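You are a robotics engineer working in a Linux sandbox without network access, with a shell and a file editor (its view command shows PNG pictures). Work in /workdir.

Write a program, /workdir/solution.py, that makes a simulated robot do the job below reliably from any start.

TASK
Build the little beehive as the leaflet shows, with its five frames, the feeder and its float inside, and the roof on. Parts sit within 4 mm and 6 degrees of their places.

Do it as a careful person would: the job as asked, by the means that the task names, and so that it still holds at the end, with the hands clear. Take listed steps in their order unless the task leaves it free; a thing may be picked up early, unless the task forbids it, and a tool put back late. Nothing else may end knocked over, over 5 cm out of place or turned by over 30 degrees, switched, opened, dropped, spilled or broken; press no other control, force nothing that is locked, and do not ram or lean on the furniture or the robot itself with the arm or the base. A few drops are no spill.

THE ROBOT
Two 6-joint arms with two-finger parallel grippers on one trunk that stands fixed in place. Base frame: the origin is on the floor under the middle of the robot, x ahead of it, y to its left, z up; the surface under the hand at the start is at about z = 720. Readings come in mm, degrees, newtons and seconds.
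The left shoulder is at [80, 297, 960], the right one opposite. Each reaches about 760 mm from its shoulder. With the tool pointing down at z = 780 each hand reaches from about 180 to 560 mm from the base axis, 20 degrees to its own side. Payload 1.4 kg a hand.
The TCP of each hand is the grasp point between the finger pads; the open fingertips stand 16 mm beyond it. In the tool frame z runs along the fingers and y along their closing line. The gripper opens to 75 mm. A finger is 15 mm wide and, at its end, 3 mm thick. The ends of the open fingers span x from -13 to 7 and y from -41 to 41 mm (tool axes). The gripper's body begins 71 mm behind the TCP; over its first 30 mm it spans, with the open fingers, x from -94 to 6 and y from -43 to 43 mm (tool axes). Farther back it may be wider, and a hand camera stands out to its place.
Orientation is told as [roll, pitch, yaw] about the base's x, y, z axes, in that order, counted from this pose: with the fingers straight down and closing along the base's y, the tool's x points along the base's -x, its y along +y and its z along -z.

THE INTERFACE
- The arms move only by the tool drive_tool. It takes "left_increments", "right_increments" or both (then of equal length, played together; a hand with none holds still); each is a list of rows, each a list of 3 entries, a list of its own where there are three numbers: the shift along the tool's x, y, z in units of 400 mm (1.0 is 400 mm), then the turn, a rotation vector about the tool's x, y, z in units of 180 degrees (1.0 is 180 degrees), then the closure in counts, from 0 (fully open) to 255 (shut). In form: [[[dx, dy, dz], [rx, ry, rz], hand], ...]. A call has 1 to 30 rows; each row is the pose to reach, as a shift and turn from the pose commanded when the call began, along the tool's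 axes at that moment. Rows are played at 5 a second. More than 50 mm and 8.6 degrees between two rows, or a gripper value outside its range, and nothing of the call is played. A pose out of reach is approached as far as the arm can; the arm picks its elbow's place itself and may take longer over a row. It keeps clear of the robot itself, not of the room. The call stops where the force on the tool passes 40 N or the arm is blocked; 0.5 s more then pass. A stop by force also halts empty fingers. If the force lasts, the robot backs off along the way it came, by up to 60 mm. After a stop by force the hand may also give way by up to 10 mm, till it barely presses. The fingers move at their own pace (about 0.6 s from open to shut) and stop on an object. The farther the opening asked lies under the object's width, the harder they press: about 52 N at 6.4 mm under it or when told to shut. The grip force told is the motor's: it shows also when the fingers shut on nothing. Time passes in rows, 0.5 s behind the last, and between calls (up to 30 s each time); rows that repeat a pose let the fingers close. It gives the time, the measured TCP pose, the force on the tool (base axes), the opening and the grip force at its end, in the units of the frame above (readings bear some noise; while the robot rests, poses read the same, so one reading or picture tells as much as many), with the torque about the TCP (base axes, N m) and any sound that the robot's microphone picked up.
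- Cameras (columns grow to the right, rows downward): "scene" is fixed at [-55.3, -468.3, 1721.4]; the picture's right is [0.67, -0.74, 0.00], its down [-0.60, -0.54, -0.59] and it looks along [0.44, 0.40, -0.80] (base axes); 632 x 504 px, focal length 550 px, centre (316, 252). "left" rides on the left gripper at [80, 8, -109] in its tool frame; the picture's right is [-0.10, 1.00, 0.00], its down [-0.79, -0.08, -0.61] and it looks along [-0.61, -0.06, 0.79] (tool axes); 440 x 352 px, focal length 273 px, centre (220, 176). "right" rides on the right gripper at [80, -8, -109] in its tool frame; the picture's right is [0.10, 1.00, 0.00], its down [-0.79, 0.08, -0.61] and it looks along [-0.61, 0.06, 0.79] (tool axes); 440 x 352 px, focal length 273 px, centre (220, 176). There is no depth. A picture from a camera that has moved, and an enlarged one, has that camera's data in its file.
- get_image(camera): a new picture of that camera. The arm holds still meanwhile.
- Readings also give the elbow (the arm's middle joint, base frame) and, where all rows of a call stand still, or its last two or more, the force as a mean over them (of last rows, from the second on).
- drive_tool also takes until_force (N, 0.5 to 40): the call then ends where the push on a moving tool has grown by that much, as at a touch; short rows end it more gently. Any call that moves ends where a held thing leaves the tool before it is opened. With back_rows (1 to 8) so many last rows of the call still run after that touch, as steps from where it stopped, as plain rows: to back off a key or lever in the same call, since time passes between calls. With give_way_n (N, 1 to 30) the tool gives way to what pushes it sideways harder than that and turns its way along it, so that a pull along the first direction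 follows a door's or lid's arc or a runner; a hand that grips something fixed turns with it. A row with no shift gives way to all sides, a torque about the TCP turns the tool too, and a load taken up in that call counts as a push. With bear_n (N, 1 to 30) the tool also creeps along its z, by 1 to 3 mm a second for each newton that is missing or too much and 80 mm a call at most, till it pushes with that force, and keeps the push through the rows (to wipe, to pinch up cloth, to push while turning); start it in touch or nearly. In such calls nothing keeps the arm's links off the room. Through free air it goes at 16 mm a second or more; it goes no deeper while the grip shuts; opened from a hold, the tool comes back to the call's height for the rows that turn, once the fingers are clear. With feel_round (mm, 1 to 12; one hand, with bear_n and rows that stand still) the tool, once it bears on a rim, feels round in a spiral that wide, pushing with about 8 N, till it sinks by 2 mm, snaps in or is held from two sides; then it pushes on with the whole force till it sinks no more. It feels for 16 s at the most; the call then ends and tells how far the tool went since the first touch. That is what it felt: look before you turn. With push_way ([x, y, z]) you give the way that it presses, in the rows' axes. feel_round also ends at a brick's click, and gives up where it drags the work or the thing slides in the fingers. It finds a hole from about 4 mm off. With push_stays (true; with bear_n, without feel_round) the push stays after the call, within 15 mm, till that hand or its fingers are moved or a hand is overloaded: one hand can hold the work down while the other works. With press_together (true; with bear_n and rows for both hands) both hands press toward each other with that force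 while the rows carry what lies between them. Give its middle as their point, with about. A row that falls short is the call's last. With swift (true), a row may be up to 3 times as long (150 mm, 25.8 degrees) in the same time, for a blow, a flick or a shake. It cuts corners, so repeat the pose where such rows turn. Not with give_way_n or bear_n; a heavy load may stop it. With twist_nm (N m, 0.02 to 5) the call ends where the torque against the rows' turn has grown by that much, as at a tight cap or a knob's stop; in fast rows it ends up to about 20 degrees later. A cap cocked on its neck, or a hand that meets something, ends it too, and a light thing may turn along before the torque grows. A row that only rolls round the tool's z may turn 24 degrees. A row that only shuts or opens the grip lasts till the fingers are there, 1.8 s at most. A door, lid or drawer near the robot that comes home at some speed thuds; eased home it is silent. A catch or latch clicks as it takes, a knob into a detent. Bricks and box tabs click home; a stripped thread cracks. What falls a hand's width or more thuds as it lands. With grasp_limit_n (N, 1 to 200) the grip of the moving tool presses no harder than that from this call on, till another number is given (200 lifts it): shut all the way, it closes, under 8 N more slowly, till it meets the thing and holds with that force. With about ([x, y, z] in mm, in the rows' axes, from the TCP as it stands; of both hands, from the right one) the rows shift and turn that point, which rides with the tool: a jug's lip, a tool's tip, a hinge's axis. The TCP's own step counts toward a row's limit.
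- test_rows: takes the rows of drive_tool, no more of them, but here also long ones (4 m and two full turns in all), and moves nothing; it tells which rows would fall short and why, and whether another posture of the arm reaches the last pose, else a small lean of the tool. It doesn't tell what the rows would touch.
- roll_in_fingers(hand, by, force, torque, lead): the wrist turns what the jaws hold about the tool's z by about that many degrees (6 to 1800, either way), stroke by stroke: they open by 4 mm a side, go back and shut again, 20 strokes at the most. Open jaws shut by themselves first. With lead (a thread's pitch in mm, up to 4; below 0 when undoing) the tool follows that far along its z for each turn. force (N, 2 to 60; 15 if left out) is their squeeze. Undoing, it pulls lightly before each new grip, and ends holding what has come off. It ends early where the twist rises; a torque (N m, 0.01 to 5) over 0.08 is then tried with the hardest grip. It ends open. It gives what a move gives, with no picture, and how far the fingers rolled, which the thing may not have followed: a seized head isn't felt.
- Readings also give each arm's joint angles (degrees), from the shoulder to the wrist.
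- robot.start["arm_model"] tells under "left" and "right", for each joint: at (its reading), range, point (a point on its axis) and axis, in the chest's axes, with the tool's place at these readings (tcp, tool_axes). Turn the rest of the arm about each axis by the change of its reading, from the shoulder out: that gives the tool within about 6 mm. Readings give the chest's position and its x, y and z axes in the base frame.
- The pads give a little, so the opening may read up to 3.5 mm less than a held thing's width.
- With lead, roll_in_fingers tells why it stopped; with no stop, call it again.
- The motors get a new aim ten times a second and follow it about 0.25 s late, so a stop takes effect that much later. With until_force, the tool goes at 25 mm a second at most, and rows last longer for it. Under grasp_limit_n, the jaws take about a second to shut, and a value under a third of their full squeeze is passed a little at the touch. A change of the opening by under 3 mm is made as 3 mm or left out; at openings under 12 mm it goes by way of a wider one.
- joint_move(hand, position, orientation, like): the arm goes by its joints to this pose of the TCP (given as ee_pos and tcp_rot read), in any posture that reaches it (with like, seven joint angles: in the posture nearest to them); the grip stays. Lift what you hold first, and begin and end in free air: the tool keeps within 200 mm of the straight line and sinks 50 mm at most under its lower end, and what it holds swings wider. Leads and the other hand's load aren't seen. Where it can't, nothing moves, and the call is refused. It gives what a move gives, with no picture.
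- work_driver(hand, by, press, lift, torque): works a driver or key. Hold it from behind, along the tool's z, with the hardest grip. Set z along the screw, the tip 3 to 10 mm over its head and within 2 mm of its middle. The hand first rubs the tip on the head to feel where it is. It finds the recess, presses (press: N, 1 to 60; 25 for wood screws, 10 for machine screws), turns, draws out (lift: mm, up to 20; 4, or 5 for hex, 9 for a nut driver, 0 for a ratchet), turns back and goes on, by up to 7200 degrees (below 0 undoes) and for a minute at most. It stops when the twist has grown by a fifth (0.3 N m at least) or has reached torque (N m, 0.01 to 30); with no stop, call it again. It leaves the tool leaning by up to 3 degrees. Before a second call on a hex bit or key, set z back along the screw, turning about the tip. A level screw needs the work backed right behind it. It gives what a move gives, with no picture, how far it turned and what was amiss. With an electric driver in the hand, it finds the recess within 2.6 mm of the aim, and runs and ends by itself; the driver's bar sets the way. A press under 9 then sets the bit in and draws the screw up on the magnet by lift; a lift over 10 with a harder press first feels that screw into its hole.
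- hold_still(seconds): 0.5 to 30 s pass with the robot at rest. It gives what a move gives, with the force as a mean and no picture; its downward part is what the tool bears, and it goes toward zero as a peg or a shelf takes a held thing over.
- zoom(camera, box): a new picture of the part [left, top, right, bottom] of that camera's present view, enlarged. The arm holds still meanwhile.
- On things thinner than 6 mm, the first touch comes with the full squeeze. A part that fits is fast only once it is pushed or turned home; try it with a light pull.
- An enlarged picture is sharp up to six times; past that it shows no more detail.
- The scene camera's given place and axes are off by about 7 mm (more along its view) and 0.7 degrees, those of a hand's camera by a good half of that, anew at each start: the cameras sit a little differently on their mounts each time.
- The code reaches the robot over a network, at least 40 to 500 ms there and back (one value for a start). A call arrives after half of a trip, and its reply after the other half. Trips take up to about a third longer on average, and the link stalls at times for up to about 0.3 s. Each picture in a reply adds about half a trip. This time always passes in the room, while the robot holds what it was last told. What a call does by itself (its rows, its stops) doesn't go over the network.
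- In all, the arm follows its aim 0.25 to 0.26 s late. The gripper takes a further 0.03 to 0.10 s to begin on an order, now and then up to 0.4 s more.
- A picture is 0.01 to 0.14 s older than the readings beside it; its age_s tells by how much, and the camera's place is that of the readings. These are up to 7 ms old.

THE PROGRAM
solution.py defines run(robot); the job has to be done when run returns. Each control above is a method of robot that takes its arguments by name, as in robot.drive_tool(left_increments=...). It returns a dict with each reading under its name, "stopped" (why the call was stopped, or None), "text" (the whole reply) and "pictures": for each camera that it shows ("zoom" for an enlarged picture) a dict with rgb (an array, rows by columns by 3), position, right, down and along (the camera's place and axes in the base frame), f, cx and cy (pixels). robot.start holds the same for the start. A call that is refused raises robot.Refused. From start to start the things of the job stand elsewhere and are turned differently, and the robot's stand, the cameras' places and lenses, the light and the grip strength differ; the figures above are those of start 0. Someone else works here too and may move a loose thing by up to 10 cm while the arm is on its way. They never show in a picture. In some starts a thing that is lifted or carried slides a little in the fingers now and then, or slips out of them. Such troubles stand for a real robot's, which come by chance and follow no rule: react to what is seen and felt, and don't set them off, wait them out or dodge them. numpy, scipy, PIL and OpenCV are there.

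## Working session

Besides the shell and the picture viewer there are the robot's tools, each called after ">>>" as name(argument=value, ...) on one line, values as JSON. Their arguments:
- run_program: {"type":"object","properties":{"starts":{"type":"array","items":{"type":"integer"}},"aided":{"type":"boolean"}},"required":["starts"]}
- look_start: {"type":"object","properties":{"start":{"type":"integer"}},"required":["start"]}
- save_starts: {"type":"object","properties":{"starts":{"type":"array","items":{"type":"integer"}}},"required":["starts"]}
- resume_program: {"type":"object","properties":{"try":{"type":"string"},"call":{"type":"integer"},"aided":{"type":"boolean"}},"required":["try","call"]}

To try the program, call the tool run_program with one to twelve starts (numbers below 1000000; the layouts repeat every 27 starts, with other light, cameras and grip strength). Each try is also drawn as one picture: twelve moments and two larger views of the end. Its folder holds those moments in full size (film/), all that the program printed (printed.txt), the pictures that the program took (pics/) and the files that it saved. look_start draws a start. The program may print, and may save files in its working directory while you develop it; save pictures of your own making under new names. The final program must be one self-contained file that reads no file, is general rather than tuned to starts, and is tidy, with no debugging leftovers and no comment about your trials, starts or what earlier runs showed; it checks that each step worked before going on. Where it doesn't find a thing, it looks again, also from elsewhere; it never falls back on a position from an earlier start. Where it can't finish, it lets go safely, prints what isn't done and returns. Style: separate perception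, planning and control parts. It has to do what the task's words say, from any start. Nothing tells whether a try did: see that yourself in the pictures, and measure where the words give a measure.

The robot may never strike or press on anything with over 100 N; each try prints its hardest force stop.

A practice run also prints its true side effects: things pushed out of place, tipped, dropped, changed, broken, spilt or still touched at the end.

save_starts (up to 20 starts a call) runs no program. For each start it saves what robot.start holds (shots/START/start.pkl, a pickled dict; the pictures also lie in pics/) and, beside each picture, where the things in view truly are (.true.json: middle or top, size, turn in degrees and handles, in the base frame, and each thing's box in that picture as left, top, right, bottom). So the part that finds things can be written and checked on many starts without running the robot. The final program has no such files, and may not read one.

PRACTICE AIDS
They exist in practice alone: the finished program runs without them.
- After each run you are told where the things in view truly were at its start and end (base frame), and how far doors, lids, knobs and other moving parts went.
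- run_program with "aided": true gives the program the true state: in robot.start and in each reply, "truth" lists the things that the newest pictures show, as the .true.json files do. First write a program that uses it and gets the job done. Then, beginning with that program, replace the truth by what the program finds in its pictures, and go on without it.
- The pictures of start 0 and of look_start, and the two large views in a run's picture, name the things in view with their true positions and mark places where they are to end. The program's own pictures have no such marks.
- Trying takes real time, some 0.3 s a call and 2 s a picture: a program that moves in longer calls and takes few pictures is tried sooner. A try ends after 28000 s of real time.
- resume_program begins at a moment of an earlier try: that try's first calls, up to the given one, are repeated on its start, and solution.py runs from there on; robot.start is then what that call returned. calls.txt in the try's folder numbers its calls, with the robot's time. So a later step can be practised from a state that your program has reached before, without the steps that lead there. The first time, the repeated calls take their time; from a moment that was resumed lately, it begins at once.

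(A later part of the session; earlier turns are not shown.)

```bash
cd /workdir; cat src/m8_site.py src/m9_hand.py
```

```text
from m7_steps import *

# ======================================================================================
# Planning 3: where the hive should stand. No one site suits both arms for every step,
# so the hive is slid on the bench when the steps to come are easier elsewhere.
# ======================================================================================

OUTLINE = np.array([T[:2, 3] for a, b in itertools.pairwise(
    [(-117, 87), (117, 87), (117, -87), (70, -87), (70, -125), (-70, -125), (-70, -87), (-117, -87), (-117, 87)])
    for T in between(shift(*a), shift(*b), 10, 1)])
HAND_CORNERS = np.array([(x, y, z) for x, half, z in ((-94, 44, -62), (9, 44, -62), (-94, 44, -105), (9, 44, -105),
                                                       (-150, 36, -130), (-150, 36, -200), (102, 24, -103))
                         for y in (-half, half)], float)


def ground_distance(points, thing):
    """Distance on the table from points to a thing's outline, below zero inside."""
    T, (low, high) = thing.pose, thing.shape.bounds[:, :2]
    local = (points - T[:2, 3]) @ T[:2, :2]
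    x, y = np.moveaxis(np.maximum(low - local, local - high), -1, 0)
    return np.hypot(np.maximum(x, 0), np.maximum(y, 0)) + np.minimum(np.maximum(x, y), 0)


def bench_limits(belief):
    """Least and greatest x at which something may stand."""
    x = belief.things["runner rack"].pose[0, 3]
    return max(PLATFORM_FRONT + 10, x + BENCH_FRONT), x + BACKDROP.low[0, 0]


def room_to_ends(belief, outlines):
    """How far outlines stay from the bench's nearer end."""
    y = outlines[..., 1] - belief.things["runner rack"].pose[1, 3]
    return np.minimum(y - BENCH_ENDS[0], BENCH_ENDS[1] - y).min(-1)


def bystanders(belief, but):
    return [thing for thing in belief.known() if thing.parent is None and thing is not but and thing.shape is not PLATFORM]


class Sites:
    """A grid of poses to which the hive could be slid; the first is where it stands.

    Shunned gives, for each part, the sites at which no way was found for it.
    """

    MARGIN, MOVE_COST, LATER_MOVE_COST, ASIDE_COST = 6.0, 0.7, 2.5, 0.8

    def __init__(self, belief, shunned):
        self.belief, self.shunned = belief, shunned
        floor = belief.things["floor"]
        near, far = bench_limits(belief)
        x, y = floor.pose[:2, 3]
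        xs = np.arange(min(np.ceil((near + 60 - x) / 15), 0), max((far - 80 - x) / 15, 0) + 0.1)
        cells = np.array(sorted(itertools.product(xs, range(-32, 33), range(36)), key=any), int)
        poses = on_table(x + 15 * cells[:, 0], y + 10 * cells[:, 1], yaw_of(floor.pose) + 10 * cells[:, 2])
        large = [thing for thing in bystanders(belief, floor) if thing.name not in SMALL]
        roomy = np.min([ground_distance(poses[:, :2, 3], thing) for thing in large], axis=0) > 80
        cells, poses = cells[roomy], poses[roomy]
        outlines = OUTLINE @ poses[:, :2, :2].transpose(0, 2, 1) + poses[:, None, :2, 3]
        rooms = [ground_distance(outlines, thing).min(1) for thing in large]
        rooms += [outlines[..., 0].min(1) - max(PLATFORM_FRONT + 10, near - 30), far - outlines[..., 0].max(1), room_to_ends(belief, outlines)]
        free = np.all([room >= min(self.MARGIN, room[0]) for room in rooms], axis=0)
        self.cells, self.poses, self.room = cells[free], poses[free], np.min(rooms, axis=0)[free]
        self.small = {thing: ground_distance(outlines[free], thing).min(1) for thing in bystanders(belief, floor) if thing.name in SMALL}

    def _ways(self, staying):
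        """Cost of the way to each site past these small things, and each site's forerunner on it."""
        index = {cell: k for k, cell in enumerate(map(tuple, self.cells))
                 if all(self.small[thing][k] >= min(10, self.small[thing][0]) for thing in staying)}
        moves = [move for move in itertools.product((-1, 0, 1), repeat=3) if move > (0, 0, 0)]
        links = [(k, index[cell], np.linalg.norm([15 * dx, 10 * dy, 20 * da])) for (x, y, a), k in index.items()
                 for dx, dy, da in moves for cell in [(x + dx, y + dy, (a + da) % 36)] if cell in index]
        a, b, length = np.array(links + [(0, 0, 0)]).T
        a, b = a.astype(int), b.astype(int)
        tightness = 1 + (np.maximum(22 - np.min([self.room] + [self.small[thing] for thing in staying], axis=0), 0) / 10) ** 2
        graph = sparse.coo_matrix((length * (tightness[a] + tightness[b]) / 2000, (a, b)), (len(self.cells),) * 2)
        return csgraph.dijkstra(graph, directed=False, indices=0, return_predecessors=True)

    def _leaves_room(self, thing, grips, chosen):
        """For each site and each of the chosen grips: whether the hand gets at the thing past the hive."""
        hand, room = hand_points(grips.opening)[::7], np.ones((len(self.poses), len(chosen)), bool)
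        for k, tool in enumerate(thing.pose @ grips.open[chosen]):
            points = np.r_[moved(tool, hand), moved(grips.back(tool, HOVER), hand)]
            points = points[points[:, 2] < TABLE + POST_TOP + (35 if thing.name in ("cork", "roof") else 12), :2]
            near = np.linalg.norm(self.poses[:, :2, 3] - tool[:2, 3], axis=1) < 310
            local = np.abs((points - self.poses[near, None, :2, 3]) @ self.poses[near, :2, :2])
            room[near, k] = ((local[..., 0] > 125) | (local[..., 1] > 95)).all(1)
        return room

    def _ease_of_placing(self, step, side, chosen):
        """For each site and each of the chosen grips: the slack at the part's entry, with the best spin."""
        obstacles = surroundings(self.belief) + TRUNK[:1]
        if step.name == "entrance block":
            obstacles += [(thing.shape, thing.pose) for thing in self.belief.known() if thing.line[-1].name == "frame rack"]
        best = np.full((len(self.poses), len(chosen)), -np.inf)
        for spin, fitting in zip(step.spins, step.fitting):
            entries, grasps = (self.poses @ step.entry @ spin)[:, None], step.grips.held[chosen]
            slack = np.where(fitting[chosen], slack_at(self.belief.arms[side], entries, grasps, step.stroke), -np.inf)
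            site, grip = np.nonzero(slack > np.maximum(best, 0))
            goals = entries[site, 0] @ grasps[grip]
            corners = HAND_CORNERS @ goals[:, :3, :3].transpose(0, 2, 1) + goals[:, None, :3, 3]
            corners[..., :2] += SWAY * entries[site, :, :2, 2]
            for shape, T in obstacles:
                local = moved(inv(T), corners)
                near = np.nonzero(((local > shape.bounds[0] - 12) & (local < shape.bounds[1] + 12)).all(2).any(1))[0]
                hit = near[((local[near, :, None] > shape.low - 12) & (local[near, :, None] < shape.high + 12)).all(3).any((1, 2))]
                slack[site[hit], grip[hit]] = -np.inf
            best = np.maximum(best, slack)
        return best

    def _strains(self, step, gone):
        """How awkward a step is at each site (0 if easy, about 1 if just possible): as its part lies, and if it is set aside now."""
        belief, thing, grips = self.belief, self.belief.things[step.name], step.grips
        direct, aside, fetchable = np.zeros((3, len(self.poses)))
        for side, free, slack, costs in grasps_at_hand(belief, thing, grips, gone):
            kept = np.argsort(costs - ease(slack))[:50]
            eases = ease(np.minimum(slack[kept], self._ease_of_placing(step, side, free[kept]))) - 0.5 * costs[kept]
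            direct = np.maximum(direct, np.where(self._leaves_room(thing, grips, free[kept]), eases, 0).max(1))
        if thing.name in SMALL or (thing.name in ROUGH_GRIPS and direct.max() < 3):
            rough = next(rough_grips(belief, thing, gone), grips)
            for side, free, _, _ in grasps_at_hand(belief, thing, rough, gone):
                plain = np.argsort(grips.costs)[:36]
                aside = np.maximum(aside, (ease(self._ease_of_placing(step, side, plain)) - 0.5 * grips.costs[plain]).max(1))
                fetchable += self._leaves_room(thing, rough, free[::1 + len(free) // 60]).any(1)
        wanted = min(10.0, max(direct.max(), aside.max()))
        direct, aside = (np.where(best > min(3.0, 0.7 * wanted), (np.maximum(wanted - best, 0) / 7) ** 2, 50.0) for best in (direct, aside))
        shunned = np.zeros(len(self.poses), bool)
        for k, site in enumerate(self.shunned[step.name]):
            shunned |= np.linalg.norm((self.poses - site)[:, :2] @ [[90, 0], [0, 0], [0, 0], [0, 1]], axis=(1, 2)) < 30 + 15 * k
        at_hand = thing in self.small and not shunned[0] and any(rough_grips(belief, thing))
        return np.minimum(direct, aside + self.ASIDE_COST + 50 * (fetchable == 0)) + 50 * shunned, aside + 50 * (not at_hand)

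    def choose(self, steps):
        """The poses along which to slide the hive before these steps, and the small things to set aside first."""
        things = [self.belief.things[step.name] for step in steps]
        hive = self.belief.family(self.belief.things["floor"])
        strains = [self._strains(step, hive + things[:k]) for k, step in enumerate(steps)]
        plans = []
        for aside in itertools.chain(*(itertools.combinations(self.small, count) for count in range(len(self.small) + 1))):
            cost, forerunner = self._ways([thing for thing in self.small if thing not in aside])
            later = np.zeros(len(self.poses))
            for thing, strain in zip(things[::-1], strains[::-1]):
                here = strain[thing in aside] + later
                later = np.minimum(here, (here + 0.5 * cost).min() + self.LATER_MOVE_COST * (4 if thing.name in ("cork", "roof") else 1))
            cost = cost + here + self.MOVE_COST * (cost > 0) + self.ASIDE_COST * len(aside)
            plans.append((cost.min(), cost.argmin(), forerunner, aside))
        _, site, forerunner, aside = min(plans, key=lambda plan: plan[0])
        path = [site]
        while path[0]:
            path.insert(0, forerunner[path[0]])
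        return self.poses[path], aside


def plan_slide(belief, path):
    """The hand, the part that it grips, its grips and the grasp (hive axes) that go farthest along the path, and how far."""
    floor = belief.things["floor"]
    family = belief.family(floor)
    posts = [shift(x * END_WALL_X, y * LONG_WALL_Y, POST_TOP - 26) for x in (-1, 1) for y in (-1, 1)]
    handles = [(floor, Grips(21.6, 44, posts, yaws=range(0, 360, 90), leans=(-10, 0, 10, 20, 30)))]
    handles += [(thing, Grips(10, 22, [shift(0, 0, 99)], (0, -30, 30))) for thing in family if "wall" in thing.name]
    handles += [(thing, STEP[thing.name].grips) for thing in family if thing.name == "crown board"]
    options = []
    for (thing, grips), (side, arm) in itertools.product(handles, belief.arms.items()):
        grasps = inv(floor.pose) @ thing.pose @ grips.held
        slack = np.minimum.accumulate(slack_over(arm, path[:, None] @ grasps, HOVER))
        for grasp, cost, left in zip(grasps, grips.costs, slack.T):
            reach = int((left > 4).sum())
            if reach > 1:
                cost += 12 * (thing.name in ("back wall", "front wall", "crown board"))  # these would shift in their seats
                options.append((3 * reach + ease(left[reach - 1]) - cost, side, thing, grips, grasp, reach))
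    for _, side, thing, grips, grasp, reach in sorted(options, key=lambda option: -option[0]):
        if Space(belief, side, grips.opening).alone().room(floor.pose @ grasp, 3) > 1.5:
            space = Space(belief, side, grips.opening, ignore=family).alone()
            if all(space.room(T @ grasp, 12) > 10 for T in path[1:reach]):
                return side, thing, grips, grasp, reach
    return None


def free_spots(belief, thing, path, yaws):
    """Poses on the bench for a part, clear of the hive's path, and for each the merit of its room and its nearness."""
    near, far = bench_limits(belief)
    x, y, yaw = (g.ravel() for g in np.meshgrid(np.arange(near + 40, far, 25), np.arange(-800, 801, 25), yaws))
    poses = on_table(x, y, yaw + yaw_of(thing.pose))
    outline = SKIN[thing.shape][::7, :2] @ poses[:, :2, :2].transpose(0, 2, 1) + poses[:, None, :2, 3]
    others = [other for other in bystanders(belief, thing) if other.name != "floor"]
    room = np.min([ground_distance(outline, other).min(1) for other in others] + [room_to_ends(belief, outline)], axis=0)
    off_path = np.linalg.norm(poses[:, None, :2, 3] - path[:, :2, 3], axis=2) - np.linalg.norm(OUTLINE, axis=1).max() - thing.shape.bounds[1, 0]
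    free = (room > 20) & (off_path.min(1) > 15) & (outline[..., 0].min(1) > near + 20) & (outline[..., 0].max(1) < far + 60)
    way = np.linalg.norm(poses[:, :2, 3] - thing.pose[:2, 3], axis=1)
    merit = (np.minimum(room, 120) + np.minimum(off_path[:, -1], 110) + np.minimum(far - x, 140)) / 150 + np.minimum(x, 290) / 100
    return poses[free], (merit - way / 700 - 0.3 * (way < 40))[free]


def spots_aside(belief, step, path):
    """Free poses on the bench for a step's part, the best first, their costs, and whether one arm reaches both spot and place."""
    grips, (poses, roomy) = step.grips, free_spots(belief, belief.things[step.name], path, np.arange(0, 180, 45))
    merit, handy = np.zeros(len(poses)), np.zeros(len(poses), bool)
    for arm in belief.arms.values():
        placing = np.where(step.fitting, slack_at(arm, (path[-1] @ step.entry @ step.spins)[:, None], grips.held, step.stroke), 0).max(0)
        picking = slack_over(arm, poses[:, None] @ grips.held, HOVER)
        merit = np.maximum(merit, ease(np.minimum(picking, np.maximum(placing, 3))).max(1) / 12 + 0.5 * (picking > 8).mean(1))
        handy |= (np.minimum(picking, placing) > 6).any(1)
    costs = -25 * (roomy + merit + 0.6 * handy)
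    best = np.argsort(costs)[:600]
    return poses[best], costs[best], handy[best]


def plan_turn(belief, thing, failed):
    """A transfer that tips a toppled part back to its former shape, or else lays it where that can be done; or None.

    With it come the shape that the part then has, that shape's pose in the part's present axes, and its pose on the bench.
    """
    shape, T, grips, lying = thing.shape.former, thing.shape.axes, TURNING_GRIPS[thing.shape], thing.local
    spots, merits = free_spots(belief, thing, belief.things["floor"].pose[None], np.arange(0, 360, 30))
    halfway = np.unique(grips.held[np.abs(grips.held[:, 0, 2] + np.sqrt(0.5 - T[2, 2] / 2)) < 0.05], axis=0)
    taking, setting = (np.max([slack_at(arm, poses[:, None], halfway, HOVER, up).max(1) for arm in belief.arms.values()], axis=0)
                       for poses, up in ((spots, UP), (spots @ inv(T), T[:3, 2])))
    best = np.argsort(-merits - ease(setting) / 12)[:1200]

    def turn_from(local):
        thing.local = local
        plan = plan_transfer(belief, thing, grips, spots[best] @ inv(T), -8 * merits[best], HOVER, failed, up=T[:3, 2])
        thing.local = lying
        return plan

    plan = turn_from(lying)
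    if plan is not None:
        return plan, shape, T, spots[best[plan.target]]
    handy = np.argsort(-merits - ease(taking) / 8)[:600]
    suits = functools.cache(lambda k: turn_from(spots[handy[k]]) is not None)
    plan = plan_transfer(belief, thing, grips, spots[handy], -8 * merits[handy] - ease(taking[handy]), HOVER, failed, suits)
    return plan and (plan, thing.shape, np.eye(4), spots[handy[plan.target]])
from m8_site import *

# ======================================================================================
# Control 1: one arm
# ======================================================================================


class Trouble(Exception):
    """A step didn't go as planned."""


class NoWay(Trouble):
    """An arm can't get where it should."""


class Blocked(NoWay):
    """The robot has kept one arm from coming nearer to the other."""


class Lost(Trouble):
    """A thing doesn't show, wherever it is looked for."""


class Dropped(Trouble):
    """A part has slipped out of the fingers."""


class Hand:
    """Moves one arm by true poses of its tool and keeps the belief up with it."""

    FAST, SLOW, CREEP = (45.0, 8.0), (14.0, 3.0), (3.0, 0.8)
    FELL_SHORT = "it fell short"

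    def __init__(self, robot, belief, side):
        self.robot, self.belief, self.side, self.model = robot, belief, side, belief.arms[side]
        self.command = self.model.reading
        self.closure, self.load, self.hold = 0, None, 0.0
        self.last_miss, self.force = np.zeros(6), np.zeros(3)

    @property
    def pose(self):
        return self.model.pose

    @property
    def opening(self):
        return self.model.opening

    @property
    def has_dropped(self):
        return self.load is not None and self.opening < max(self.hold - 3, self.hold / 2)

    def space(self):
        return Space(self.belief, self.side, self.opening, self.load, self.load and inv(self.load.local))

    def _play(self, commands, slow, jolt, **options):
        """Plays commanded poses; returns why the robot stopped, if it did."""
        for first in range(0, len(commands), 30):
            chunk = commands[first:first + 30]
            twists = [twist_of(inv(self.command) @ T) for T in chunk]
            rows = [[(t[:3] / 400).tolist(), (t[3:] / np.pi).tolist(), self.closure] for t in twists]
            try:
                reply = self.robot.drive_tool(**{self.side + "_increments": rows}, **options)
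            except self.robot.Refused as refusal:
                raise Trouble(f"a move was refused: {refusal}") from refusal
            reading, self.force = tool_reading(reply, self.side), np.array(reply[self.side + "_force"])
            stopped = reply["stopped"]
            halted = bool(stopped) or "out of reach" in reply["text"]  # the robot then counts rows from where the arm is
            passed = [reading] if stopped else chunk[:-1] + [reading]
            self.belief.arm_moved(self.side, passed, reply[self.side + "_grip_width"], slow and not stopped, jolt)
            self.command = reading if halted else chunk[-1]
            if self.has_dropped:
                raise Dropped(f"the {self.load.name} has slipped out of the fingers")
            if "meet the other arm" in reply["text"]:
                raise Blocked(f"the other arm is in the {self.side} hand's way")
            if stopped or ("bear_n" not in options and gap(reading, chunk[-1])[0] > 25):
                return stopped or self.FELL_SHORT
        return None

    def _commands(self, legs):
        commands, last = [self.command], self.pose
        for goal, pace in legs:
            for T in between(last, goal, 25, 5):
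                commands += between(commands[-1], self.model.command_for(T), *pace)
            last = goal
        return commands[1:]

    def move(self, *legs, jolt=0.0, **options):
        """Goes straight to each of these poses in turn; a leg is a pose and a pace."""
        return self._play(self._commands(legs), True, jolt, **options)

    def lower(self, tool):
        """Comes down to a pose from above, ending at a touch if the way is long; tells whether it got there."""
        guard = {"until_force": 12} if self.pose[2, 3] - tool[2, 3] > 14 else {}
        stopped = self.move((lifted(tool, 7), self.SLOW), (tool, self.CREEP), **guard)
        return not stopped and self.pose[2, 3] - tool[2, 3] < 10

    def learn(self, share):
        """After a move in free air: counts later rows from nearer to where the arm came to rest, the more so where it sticks."""
        miss = twist_of(inv(self.command) @ self.model.reading)
        stuck = miss * self.last_miss > 0.6 * self.last_miss ** 2
        self.command, self.last_miss = self.command @ step(np.where(stuck, max(share, 0.7), share) * miss), miss

    def grip(self, opening, *legs):
        """Opens or shuts the fingers, and then goes on at once along these legs."""
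        before, self.closure = self.closure, int(round(255 * (1 - np.clip(opening, 0, 75) / 75)))
        if legs:
            self._play([self.command] * 2 + self._commands(legs), True, 0.1)
        elif self.closure != before:
            self._play([self.command] * 3, True, 0.05)

    def bear(self, force, feel=None):
        """Creeps straight down till it pushes with this force; with feel (mm) it seeks an opening that far around."""
        options, before = {} if feel is None else {"feel_round": feel}, self.model.reading[:3, 3]
        way = self.command[:3, :3].T @ (self.model.command_for(lifted(self.pose, -30))[:3, 3] - before)
        command = self.command.copy()
        if not self._play([self.command] * (1 if feel else 5), True, 0.1, bear_n=force, push_way=(way / np.linalg.norm(way)).tolist(), **options):
            command[:3, 3] = self.model.reading[:3, 3] - [0, 0, force / 2]
            self.command = command

    def rise(self, height):
        """Goes straight up, as far as the arm reaches."""
        self.move((highest(self.model, self.pose, self.pose[2, 3] + height), self.SLOW), jolt=0.1)

    def drag(self, tools):
        """Leads what the fingers hold over the bench through these poses, aiming ahead by as much as friction holds it back.

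        Tells whether it got through; either way the arm ends without strain.
        """
        lead, jammed = np.zeros(3), False  # x, y and yaw
        for goal in tools:
            for _ in range(3):
                aim = shift(*goal[:3, 3] + [*lead[:2], 0]) @ turn("z", lead[2]) @ shift(*-goal[:3, 3]) @ goal
                stopped = self.move((aim, (8, 2.5)), jolt=0.05)
                miss = np.r_[(goal - self.pose)[:2, 3], yaw_of(goal @ inv(self.pose))]
                lead += 0.75 * miss
                if np.hypot(*miss[:2]) < 3 and abs(miss[2]) < 1.5:
                    break
                jammed = stopped or np.hypot(*self.force[:2]) > 13 or abs(lead[2]) > 14
                if jammed:
                    break
            if jammed:
                break
        self.move((self.pose, self.SLOW))
        return not jammed

    def travel(self, goal):
        for _ in range(2):
            way = self.space().route(self.pose, goal, persistent=True)
            if way is None:
                raise NoWay(f"no clear way for the {self.side} hand")
            rows, last = [], self.command
            commands = [self.model.command_for(T) for T in way]
            for command, following in zip(commands, commands[1:] + [None]):
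                if following is None or (np.array(gap(last, following)) > self.FAST).any():
                    rows += between(last, command, *self.FAST)
                    last = command
            stopped = self._play(rows, False, 0.0)
            if not stopped:
                return self.learn(0.4)
            if stopped != self.FELL_SHORT or np.hypot(*self.force[:2]) > 13:
                break
            self.learn(1.0)
        raise Trouble(f"the {self.side} hand didn't get where it was sent: {stopped}")
```

```bash
cd /workdir; ls runs | grep 056; cat runs/056_start46/printed.txt; grep -n -i "stop" runs/056_start46/calls.txt | head; head -c 600 runs/056_start46/calls.txt; ls runs/056_start46
```

```text
056_start207
056_start26
056_start41
056_start42
056_start43
056_start44
056_start46
056_start47
056_start48
056_start49
056_start50
056_start53
the runner 2 has slipped out of the fingers
the hive is built; mm from their places: end wall 1: 0.4, end wall 2: 1.5, back wall: 1.0, front wall: 0.7, entrance block: 1.7, runner 1: 1.3, runner 2: 0.5, frame 1: 2.4, frame 2: 2.4, frame 3: 2.2, frame 4: 2.3, frame 5: 0.8, feeder: 1.0, float: 1.5, crown board: 0.9, cork: 0.8, roof: 1.0
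1 4.2 s drive_tool
2 8.5 s drive_tool
3 8.8 s get_image
4 14.0 s drive_tool
5 14.2 s get_image
6 16.6 s drive_tool
7 16.8 s get_image
8 20.2 s drive_tool
9 20.4 s get_image
10 26.6 s drive_tool
11 26.8 s get_image
12 30.3 s drive_tool
13 30.5 s get_image
14 36.6 s drive_tool
15 42.2 s drive_tool
16 42.5 s get_image
17 46.0 s drive_tool
18 46.2 s get_image
19 51.8 s drive_tool
20 52.0 s get_image
21 56.0 s drive_tool
22 56.2 s get_image
23 62.3 s drive_tool
24 62.5 s get_image
25 65.7 s drive_tool
26 65.9 s get_image
27 68.7 s drive_tool
28 68.9 s get_image
29 73.7 s drive_tool
30 73.9 s get_imcalls.txt
film
film.png
pics
printed.txt
solution.py
```

```bash
cd /workdir; cat dev/lab.py dev/drop.py dev/t48.py
```

```text
"harness for experiments: logs calls, saves overlays, checkpoints, records belief operations for offline replay"
from dbg import *
import builtins,time,os,traceback,io
def log(*a):
    with open('log.txt' if LIVE[0] else '/dev/stdout','a') as o: print(ROBOT[0].n,*[' '.join('%.1f'%v for v in x) if isinstance(x,np.ndarray) else x for x in a],file=o)
builtins.log=log;builtins.tw=tw
from mc_build import *
import mc_build,mb_handle,sys
sys.modules['mb_build']=mc_build
mc_build.print=mb_handle.print=lambda *a:(log('PRINT',*a),LIVE[0] and builtins.print(ROBOT[0].n,*a))
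READS=('head pan','joints allow','_mean force','stops so far','joints al','_ee_pos','_tcp_rot','_force:','_ft_torque','_grip_width','_joint','_elbow','time:','chest','truth')
class Logged:
    def __init__(s,robot): s.r=robot;s.n=0;s.start=robot.start;s.Refused=robot.Refused;s.truth=[];s.pics=0
    def __getattr__(s,k):
        f=getattr(s.r,k)
        def g(**a):
            s.n+=1;s.last=r=f(**a)
            if k=='drive_tool':
                s.truth=[];side='left' if 'left_increments' in a else 'right';extra=[l for l in r['text'].split('\n') if not any(w in l[:26] for w in READS) and l!=r['stopped']]
                with open('looks.txt','a') as o: print(s.n,'drive',side,len(a[side+'_increments']),r[side+'_ee_pos'],r[side+'_force'],r[side+'_grip_width'],r['stopped'] or '',extra,file=o)
                if r['stopped'] or extra: log('!!',(r['stopped'] or '')[:110],extra)
            else: s.truth+=r.get('truth') or []
            return r
        return g
ROBOT=[None];DEPTH=[0];LIVE=[True]
class Names(pickle.Pickler):
    def persistent_id(s,o):
        if isinstance(o,Node): return ('node',o.name)
        if isinstance(o,ArmModel): return ('arm',o.name)
        if isinstance(o,Shape): return ('shape',next(k for k in SHAPES if SHAPES[k] is o))
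        if isinstance(o,Picture): return ('pic',o.camera.name,cv2.imencode('.png',np.ascontiguousarray(o.rgb),[cv2.IMWRITE_PNG_COMPRESSION,1])[1].tobytes(),o.focal,tuple(o.centre),tuple(o.table_colour))
TRUE={'floor':'hive floor','end wall':'hive end wall','back wall':'hive back wall','front wall':'hive front wall','runner':'notched runner','frame':'comb frame','feeder':'syrup feeder','float':'feeder float','cork':'feed hole cork','roof':'hive roof'}
def true_error(belief,thing,truth):
    "estimated minus true place of the thing's middle in the hive, in the thing's axes"
    F=[u for u in truth if u['name']=='hive floor'];c=[np.array(u['centre']) for u in truth if u['name']==TRUE.get(KIND[thing.name],thing.name)]
    if not F or not c: return None
    fl=belief.things['floor'];T=on_table(*F[0]['centre'][:2],F[0]['yaw'])@shift(0,19.1,0);L=inv(fl.pose)@thing.pose
    e=min((moved(L,thing.shape.middle)-moved(inv(T),p) for p in c),key=np.linalg.norm)
    return e@L[:3,:3] if np.linalg.norm(e)<25 else None
LASTF=[]
def true_place(B,s,truth):
    "true offset of a part from its place, in the hive's axes"
    F=[u for u in truth if u['name']=='hive floor'];c=[u for u in truth if u['name']==TRUE.get(KIND[s.name],s.name)]
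    F=F or LASTF;LASTF[:]=F[:1]
    if not F or not c: return None
    T=on_table(*F[0]['centre'][:2],F[0]['yaw'])@shift(0,19.1,0);m=moved(s.place,(0,0,14) if s.name=='crown board' else SHAPES[KIND[s.name]].middle)
    u=min(c,key=lambda u:np.linalg.norm(moved(inv(T),u['centre'])-m))
    return np.r_[moved(inv(T),u['centre'])-m,(u['yaw']-F[0]['yaw']+45)%90-45,u['tilt']]
def pictures_seen(eyes,sight):
    n=ROBOT[0].n;os.makedirs('ov',exist_ok=True)
    f=sight
    for k,P in enumerate(f.pictures):
        m=n-len(f.pictures)+1+k
        cv2.imwrite(f'ov/{m:04d}.jpg',overlay(f,P,1.5 if P.size[0]<500 else 1.0444)[...,::-1],[cv2.IMWRITE_JPEG_QUALITY,90])
        with open('looks.txt','a') as o: print(m,P.camera.name,round(P.focal),' '.join(f'{t.name}:{q/c:.2f}/{c:.0f}' for t,q,c in zip(f.things,f.found[k],f.count[k]) if c>5),file=o)
def recorded(cls,name):
    f=getattr(cls,name)
    def g(self,*a,**k):
        top=LIVE[0] and ROBOT[0] and not DEPTH[0]
        if top:
            with open('ops.bin','ab') as o: Names(o).dump((ROBOT[0].n,cls.__name__,name,a,k,ROBOT[0].truth if name in('explain','choose') else None))
        DEPTH[0]+=1
        try: r=f(self,*a,**k)
        finally: DEPTH[0]-=1
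        if top and name=='explain' and OVERLAYS[0]: pictures_seen(self,r)
        if top and name=='choose' and OVERLAYS[0]: s=self.belief.snapshot();pictures_seen(self,Fit(self.belief,a[0]));self.belief.restore(s)
        return r
    setattr(cls,name,g)
OVERLAYS=[True]
for n in 'put lose loosen loosen_alike attach observe arm_moved reframe'.split(): recorded(Belief,n)
for n in 'explain find loosen settle_front choose measure_platform'.split(): recorded(Eyes,n)
def blame(b,sp,tool,full=False):
    pts=sp.points(tool);name=lambda f:next((t.name for t in b.things.values() if t.shape is f[0] and np.allclose(t.pose,f[1])),{id(POSTS):'posts',id(BACKDROP):'backdrop',id(TABLE_TOP[0]):'table'}.get(id(f[0]),'arm'))
    r,f=min(((clearance(pts,[f],30),f) for f in sp.fixed+sp.other_arm),key=lambda x:x[0]);k=f[0].distance(moved(inv(f[1]),pts)).argmin()
    return name(f)+('/hand' if k<len(sp.bare_hand) else '/load' if k<len(sp.hand) else '/link')+(' %.1f at %s'%(r,moved(inv(tool),pts[k]).round()) if full else '')
def start_no(): return int(os.getcwd().split('start')[-1].split('_')[0])
def wire(B,r):
    for o in (B.eyes,*B.hands.values()): o.robot=r
def save(B,name):
    r=ROBOT[0];wire(B,None);pickle.dump((r.n,B),open(f'cp{r.n}.pkl','wb'));wire(B,r);log('==',name,'t=%.0f'%(time.time()-T0[0]))
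def folder(run):
    "run: 23 or '23.4' (run.start)"
    a=str(run).split('.');return sorted(glob.glob('/workdir/runs/%03d_start%s'%(int(a[0]),a[1] if a[1:] else '*')))[0]
def checkpoint(run,call):
    n,B=pickle.load(open(folder(run)+'/cp%d.pkl'%call,'rb'))
    for t in B.belief.things.values():
        t.fallen=getattr(t,'fallen',False);same=[s for n,s in SHAPES.items() if t.name in SMALL and n.startswith(t.name) and np.allclose(s.bounds,t.shape.bounds,atol=.7) and np.allclose(s.points.mean(0),t.shape.points.mean(0),atol=1.5)]
        t.shape=PLATFORM if t.name=='platform' else same[0] if same else SHAPES[KIND.get(t.name,t.name)]
    for t in B.belief.nodes: t.fallen=getattr(t,'fallen',False)
    for h in B.hands.values(): h.force=np.zeros(3)
    return B
def load(robot,path):
    B=checkpoint(*path);r=ROBOT[0]=Logged(robot);r.n=path[1];wire(B,r);T0[0]=time.time()
    return B
T0=[time.time()]
def begin(robot,resume=None):
    if resume: return load(robot,resume)
    B=Builder(Logged(robot));ROBOT[0]=B.eyes.robot;save(B,'start');B.scout.survey()
    L=true_layout(start_no())
    log('survey',' '.join('%s %.0f/%.0f;'%(n,gap(L[n],B.belief.things[n].pose)[0],(yaw_of(inv(L[n])@B.belief.things[n].pose)+(90 if n!='floor' else 180))%(180 if n!='floor' else 360)-(90 if n!='floor' else 180)) for n in L))
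    return B
def main(robot,resume=None,until=None,first=None):
    B=begin(robot,resume)
    if first: first(B)
    for k,s in enumerate(ORDER):
        again=s in ORDER[:k]
        if resume and s.name in B.placed and not again: continue
        if not again: save(B,s.name)
        if s.name==until: break
        try: B.do(s)
        except Exception as e:
            log(traceback.format_exc());print(ROBOT[0].n,'FAILED',s.name,repr(e));save(B,'failed')
            for c in ('scene','left','right'): B.eyes.explain([B.eyes.take(c)])
            return
        if not again: log('TRUE',s.name,true_place(B,s,ROBOT[0].truth))
    B.leave()
    print('done')
    return B
"lets rack parts fall, to practise finding them and taking them up"
from lab import *
def let_fall(B,name,rng,h=None,d=None,way=None):
    thing,step=B.things[name],STEP[name]
    plan=plan_transfer(B.belief,thing,step.grips,thing.pose[None],np.zeros(1),90,[]) or plan_transfer(B.belief,thing,step.grips,thing.pose[None],np.zeros(1),50,[])
    B.failed=[];B.take(thing,plan);hand=B.hands[plan.side]
    h=rng.uniform(5,90) if h is None else h;d=rng.choice([4,10,20,50,90]) if d is None else d
    if d>12 and 'wall' in name: h=max(h,rng.uniform(0,d*1.5))
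    way=(B.floor.middle-thing.middle)[:2] if way is None else np.array(way,float);way=way/np.linalg.norm(way)+rng.normal(size=2)*.4;way*=d/np.linalg.norm(way)
    up=highest(hand.model,hand.pose,hand.pose[2,3]+h);sp=hand.space()
    for k in (1,.7,.45,.25,.1,0):
        goal=shift(*up[:3,3]+[*way*k,0])@turn('z',k*rng.normal()*(3+d/5))@turn('x',k*rng.normal()*3)@shift(*-up[:3,3])@up
        if hand.model.slack(goal)>0 and all(sp.room(T,3)>1 for T in between(up,goal,8,3)): break
    hand.move((up,hand.FAST),(goal,hand.SLOW));log('NOTE fall',name,'h %.0f d %.0f'%(up[2,3]-plan.way[1][2,3],d*k))
    load,hand.load=hand.load,None;hand.grip(hand.opening+9);hand.rise(25);hand.grip(0);hand.load=load
    B.belief.put(thing,hand.model,inv(hand.pose)@lifted(thing.pose,-25),spread(1,1));B.failed=[]
    return hand
def record(B,hand,k):
    thing,hand.load=hand.load,None;B.belief.attach(thing,None);B.belief.lose(thing);held=thing.pose
    near=np.r_[thing.middle[:2],TABLE+40];B.handler.clear_for(hand.side,());hand.grip(75);hand.rise(40);views=[];truth=[]
    for elevation,aside in ((80,0),(50,60),(50,-60)):
        if B.scout.turn_to(hand.side,near,380,elevation,bearing_from(hand.side,near)+aside):
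            P=[B.eyes.take(hand.side),B.eyes.take('scene',near+170*np.array([[1,1,.3],[-1,-1,-.3],[1,-1,0],[-1,1,0]]))]
            B.eyes.explain(P);truth+=ROBOT[0].truth;wire(B,None);views.append(pickle.dumps((B,P)));wire(B,ROBOT[0])
    T=[u for u in truth if u['name']==TRUE.get(KIND[thing.name],thing.name)];known=[t.middle for t in B.belief.known() if KIND.get(t.name)==KIND[thing.name]]
    T=[u for u in T if all(np.linalg.norm(u['centre']-m)>7 for m in known)]
    log('NOTE lies',thing.name,thing.middle,T[-1:] and [T[-1][k] for k in('centre','yaw','tilt')])
    pickle.dump((thing.name,hand.side,held,views,T[-1:]),open('fall%d.pkl'%k,'wb'))
    if T and np.linalg.norm(T[-1]['centre']-moved(B.homes[thing][0].pose@B.homes[thing][1],thing.shape.middle))<9: B.belief.put(thing,*B.homes[thing],spread(2,2))
def gather(robot):
    B=begin(robot);n=start_no();rng=np.random.default_rng(n)
    for k,name in enumerate((('runner 1','runner 2')[n%2],('end wall 1','end wall 2','back wall','front wall','end wall 2')[n%5],('feeder','frame 1','frame 3')[n%3])):
        try: record(B,let_fall(B,name,rng,way=(0,-1) if name=='feeder' else None),k)
        except Exception: log(traceback.format_exc())
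    print('done')
from lab import *
LIVE[0]=False
T=[]
for f in sorted(glob.glob('/workdir/runs/057_*/fall*.pkl')):
    name,side,held,views,truth=pickle.load(open(f,'rb'))
    if not views: continue
    B,P=pickle.loads(views[min(1,len(views)-1)]);im=cv2.resize(np.ascontiguousarray(P[0].rgb),(330,264),interpolation=cv2.INTER_AREA)[:200,:,::-1].copy()
    cv2.putText(im,f.split('start')[1][:3]+'.'+f[-5]+' '+name,(3,14),0,.5,(0,0,255),2);T.append(im)
T+=[T[0]*0]*(-len(T)%5)
cv2.imwrite('/workdir/v/a.png',np.vstack([np.hstack(T[k:k+5]) for k in range(0,len(T),5)]))
```

```bash
cd /workdir; python3 - <<'E'
import re
L=[l.split() for l in open('runs/056_start46/calls.txt')]
print(len(L),L[-1])
print([l for l in L if len(l)>4][:10])
E
ls runs/056_start46/pics | wc -l; ls runs/056_start46/pics | sed -n 200,215p; ls runs/056_start46/film; cat dev/chk.py; cat dev/dbg.py
```

```text
781 ['781', '1104.7', 's', 'drive_tool']
[]
828
259_left.png
260_zoom.json
260_zoom.png
262_left.json
262_left.png
263_zoom.json
263_zoom.png
265_left.json
265_left.png
266_zoom.json
266_zoom.png
268_left.json
268_left.png
269_zoom.json
269_zoom.png
270_zoom.json
00_0s.png
01_37s.png
02_85s.png
03_120s.png
04_180s.png
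05_243s.png
06_388s.png
07_540s.png
08_668s.png
09_784s.png
10_967s.png
11_1105s.png
"chk.py RUN [starts]: for each unaided try: the open hive before the crown board, the cork before the roof, the end"
import sys,glob,cv2,numpy as np
def feats(p):
    h=cv2.cvtColor(cv2.resize(cv2.imread(p),(110,88)),cv2.COLOR_BGR2HSV).astype(int);H,S,V=h[...,0],h[...,1],h[...,2]
    return ((H>=15)&(H<=25)&(S>95)&(V>110)).mean(),((H>45)&(H<80)&(S>70)&(V>40)).mean(),((H>100)&(H<120)&(S>100)).mean()
rows=[]
for d in sorted(glob.glob('/workdir/runs/%03d_*'%int(sys.argv[1])),key=lambda d:int(d.split('start')[-1])):
    st=d.split('start')[-1]
    if sys.argv[2:] and st not in sys.argv[2:]: continue
    P=sorted(glob.glob(d+'/pics/*.png'),key=lambda p:int(p.split('/')[-1].split('_')[0]))[-150:];F=np.array([feats(p) for p in P])
    board=[k for k in range(len(P)) if F[k,0]>.33 and F[k,1]<.06 and 'zoom' not in P[k]]
    b=board[-1] if board else len(P)-1
    first=next((k for k in board if k>b-75),b)
    a=max((k for k in range(max(0,first-14),first)),key=lambda k:min(F[k,1],.1)*3+min(F[k,0],.2)+.002*k,default=0)
    tiles=[]
    for p in (P[a],P[b],sorted(glob.glob(d+'/film/*.png'))[-1]):
        t=cv2.resize(cv2.imread(p),(320,256),interpolation=cv2.INTER_AREA);cv2.putText(t,st+' '+p.split('/')[-1][:-4],(3,14),0,.5,(255,255,255),2);cv2.putText(t,st+' '+p.split('/')[-1][:-4],(3,14),0,.5,(0,0,200),1);tiles.append(t)
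    rows.append(np.hstack(tiles))
if len(rows)%2: rows.append(rows[0]*0)
cv2.imwrite('/workdir/v/a.png',np.vstack([np.hstack(rows[k:k+2]) for k in range(0,len(rows),2)]))
"development helpers: overlays, truth"
import sys,pickle,glob,json
sys.path.insert(0,'/workdir/src');sys.path.insert(0,'/workdir/dev')
from m4_track import *
from sheet import sheet
np.set_printoptions(precision=2,suppress=True,linewidth=170)
def tw(T): t=twist_of(T);return np.r_[t[:3],t[3:]/DEG]
def overlay(fit,P,sc=2):
    im=cv2.resize(np.ascontiguousarray(P.rgb),None,fx=sc,fy=sc,interpolation=cv2.INTER_CUBIC)
    if not fit.things: return im
    e=Edges(P,fit.things,[(t.shape,t.pose) for t in fit.things]+fit.others)
    if len(e.uv):
        _,m=e.match(np.zeros(len(e.uv)),1.15*np.hypot(.72,View.SHAPE_ERROR*P.focal/e.depth))
        for (u,v),g in zip(e.uv*sc-.5,m): cv2.circle(im,(int(u*16),int(v*16)),14,(0,255,255) if g>.5 else (255,0,255),-1,cv2.LINE_AA,4)
    return im
def truth_of(start,extra=()):
    th={}
    for t in [t for f in glob.glob(f'/workdir/shots/*/pics/*.true.json') if int(f.split('/')[3])%27==start%27 for t in json.load(open(f))['things']]+list(extra): th.setdefault(t['name'],set()).add((*t['centre'],t['yaw']))
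    return th
def true_layout(start,extra=()):
    th=truth_of(start,extra);x,y=min(th['notched runner'],key=lambda c:c[1])[:2];c=list(th['hive floor'])[0]
    L={'floor':on_table(c[0],c[1],c[3])@shift(0,19,0),'wall rack':on_table(x,y+83.1),'runner rack':on_table(x,y),'frame rack':on_table(x+30,y-342.3)}
    for n,s,e in (('crown board','crown board',0),('hive roof','roof',0),('entrance block','entrance block',0),('feeder float','float',90),('feed hole cork','cork',0)):
        if n in th: c=list(th[n])[0];L[s]=on_table(c[0],c[1],c[3]+e)
    return L
def init_truth(b,start,extra=(),mm=1.,deg=1.):
    for n,T in true_layout(start,extra).items(): b.put(b.things[n],None,T,spread((mm,mm,.1),(.03,.03,deg)))
```

View /workdir/runs/056_start46/film.png

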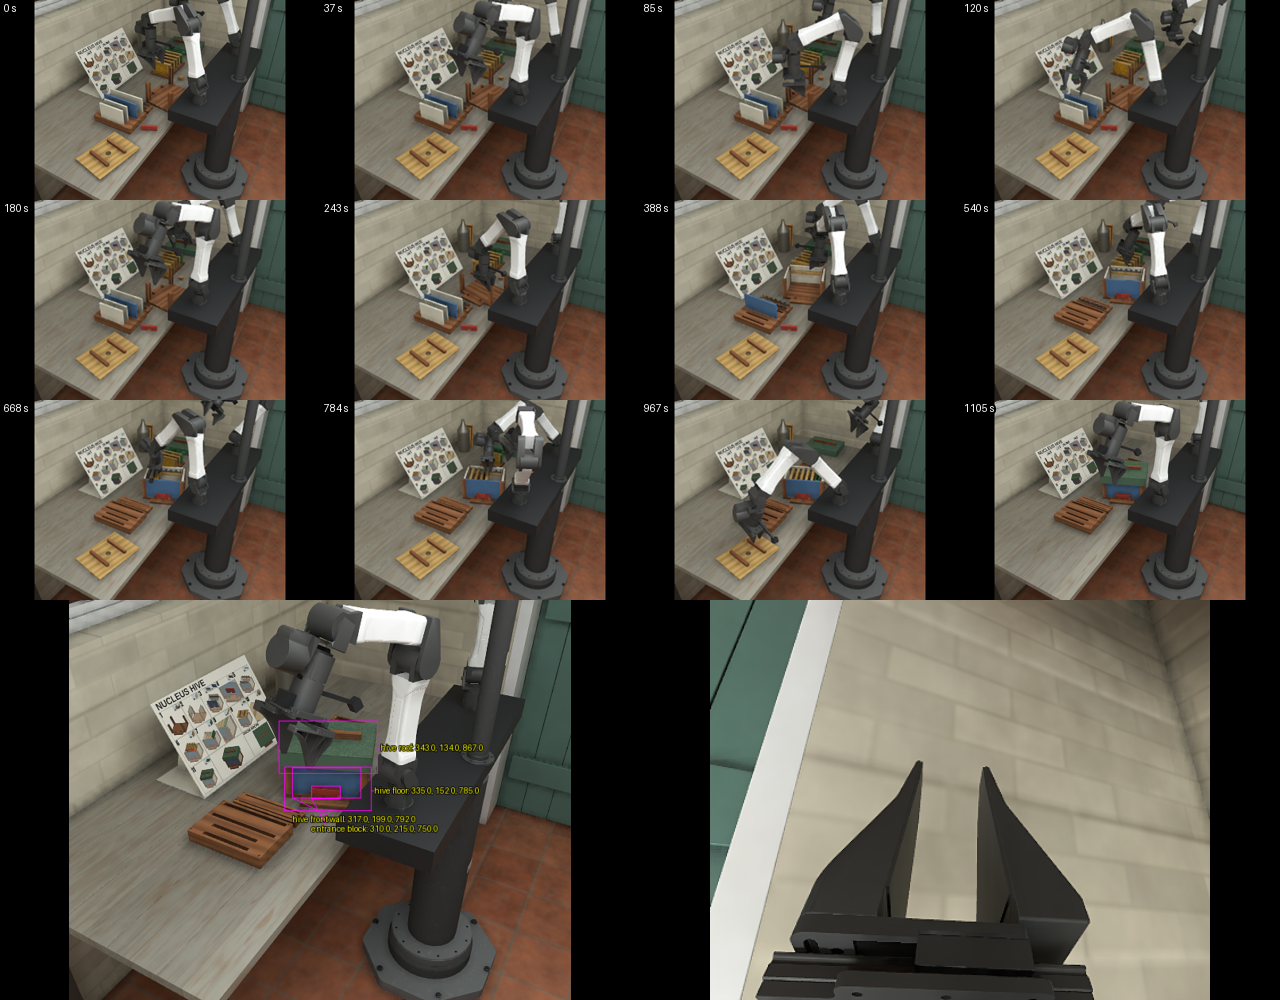

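```bash
cd /workdir; awk '$2>440 && $2<560 {printf "%s:%s:%s ", $1,$2,substr($4,1,1)}' runs/056_start46/calls.txt; echo; cat tools_montage.py; python3 - <<'E'
L=[l.split() for l in open('/workdir/runs/056_start46/calls.txt')]
t=[float(l[1]) for l in L]
print([(L[k][0],round(t[k]-t[k-1],1)) for k in range(1,len(L)) if t[k]-t[k-1]>9])
E
```

```text
257:444.4:d 258:444.7:g 259:445.1:z 260:446.5:d 261:446.7:g 262:447.0:z 263:450.4:d 264:450.7:g 265:451.0:z 266:451.3:z 267:458.8:d 268:460.1:d 269:463.1:d 270:463.3:g 271:464.6:d 272:466.3:d 273:466.5:g 274:468.2:d 275:470.7:d 276:470.9:g 277:474.7:d 278:475.8:d 279:476.0:g 280:476.4:z 281:476.7:z 282:478.7:d 283:478.9:g 284:479.2:z 285:479.5:z 286:481.4:d 287:481.7:g 288:482.0:z 289:482.3:z 290:484.2:d 291:484.4:g 292:484.8:z 293:485.1:z 294:487.0:d 295:487.2:g 296:487.5:z 297:487.9:z 298:489.8:d 299:490.0:g 300:490.3:z 301:490.6:z 302:494.4:d 303:496.0:d 304:497.5:d 305:501.4:d 306:501.6:g 307:502.0:z 308:502.3:z 309:506.3:d 310:507.9:d 311:510.8:d 312:511.0:g 313:512.3:d 314:514.0:d 315:514.3:g 316:516.0:d 317:518.5:d 318:518.7:g 319:522.4:d 320:523.5:d 321:523.7:g 322:524.1:z 323:524.4:z 324:527.2:d 325:527.4:g 326:527.8:z 327:529.6:d 328:529.8:g 329:530.1:z 330:531.9:d 331:532.1:g 332:532.5:z 333:536.1:d 334:536.3:g 335:536.6:z 336:537.0:z 337:540.5:d 338:543.5:d 339:543.7:g 340:544.9:d 341:546.7:d 342:546.9:g 343:548.6:d 344:550.5:d 345:551.7:d 346:551.9:g 347:552.2:z 348:552.5:z 349:555.7:d 350:556.6:d 351:556.8:g 352:558.1:d 353:559.8:d 
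import sys
from PIL import Image
def montage(files,out,cols=2,scale=1.0):
    ims=[Image.open(f).convert('RGB') for f in files]
    w=max(i.width for i in ims);h=max(i.height for i in ims)
    w=int(w*scale);h=int(h*scale)
    rows=(len(ims)+cols-1)//cols
    M=Image.new('RGB',(w*cols,h*rows))
    for k,i in enumerate(ims):
        M.paste(i.resize((int(i.width*scale),int(i.height*scale)),Image.LANCZOS),((k%cols)*w,(k//cols)*h))
    M.save(out)
if __name__=='__main__':
    montage(sys.argv[4:],sys.argv[1],int(sys.argv[2]),float(sys.argv[3]))
[('78', 15.0), ('590', 9.1), ('664', 14.7)]
```

```bash
cd /workdir; ls runs/056_start46/pics/*.png | awk -F/ '{split($4,a,"_"); if (a[1]>=336 && a[1]<=385) print $0}' | grep -v zoom | tr '\n' ' ' > /tmp/l; wc -w /tmp/l; python3 tools_montage.py v/a.png 5 0.6 $(cat /tmp/l); cat /tmp/l | sed 's/runs.056_start46.pics.//g'
```

```text
12 /tmp/l
339_left.png 346_left.png 353_left.png 356_left.png 359_left.png 362_left.png 366_left.png 369_left.png 372_left.png 375_left.png 381_left.png 384_left.png 
```

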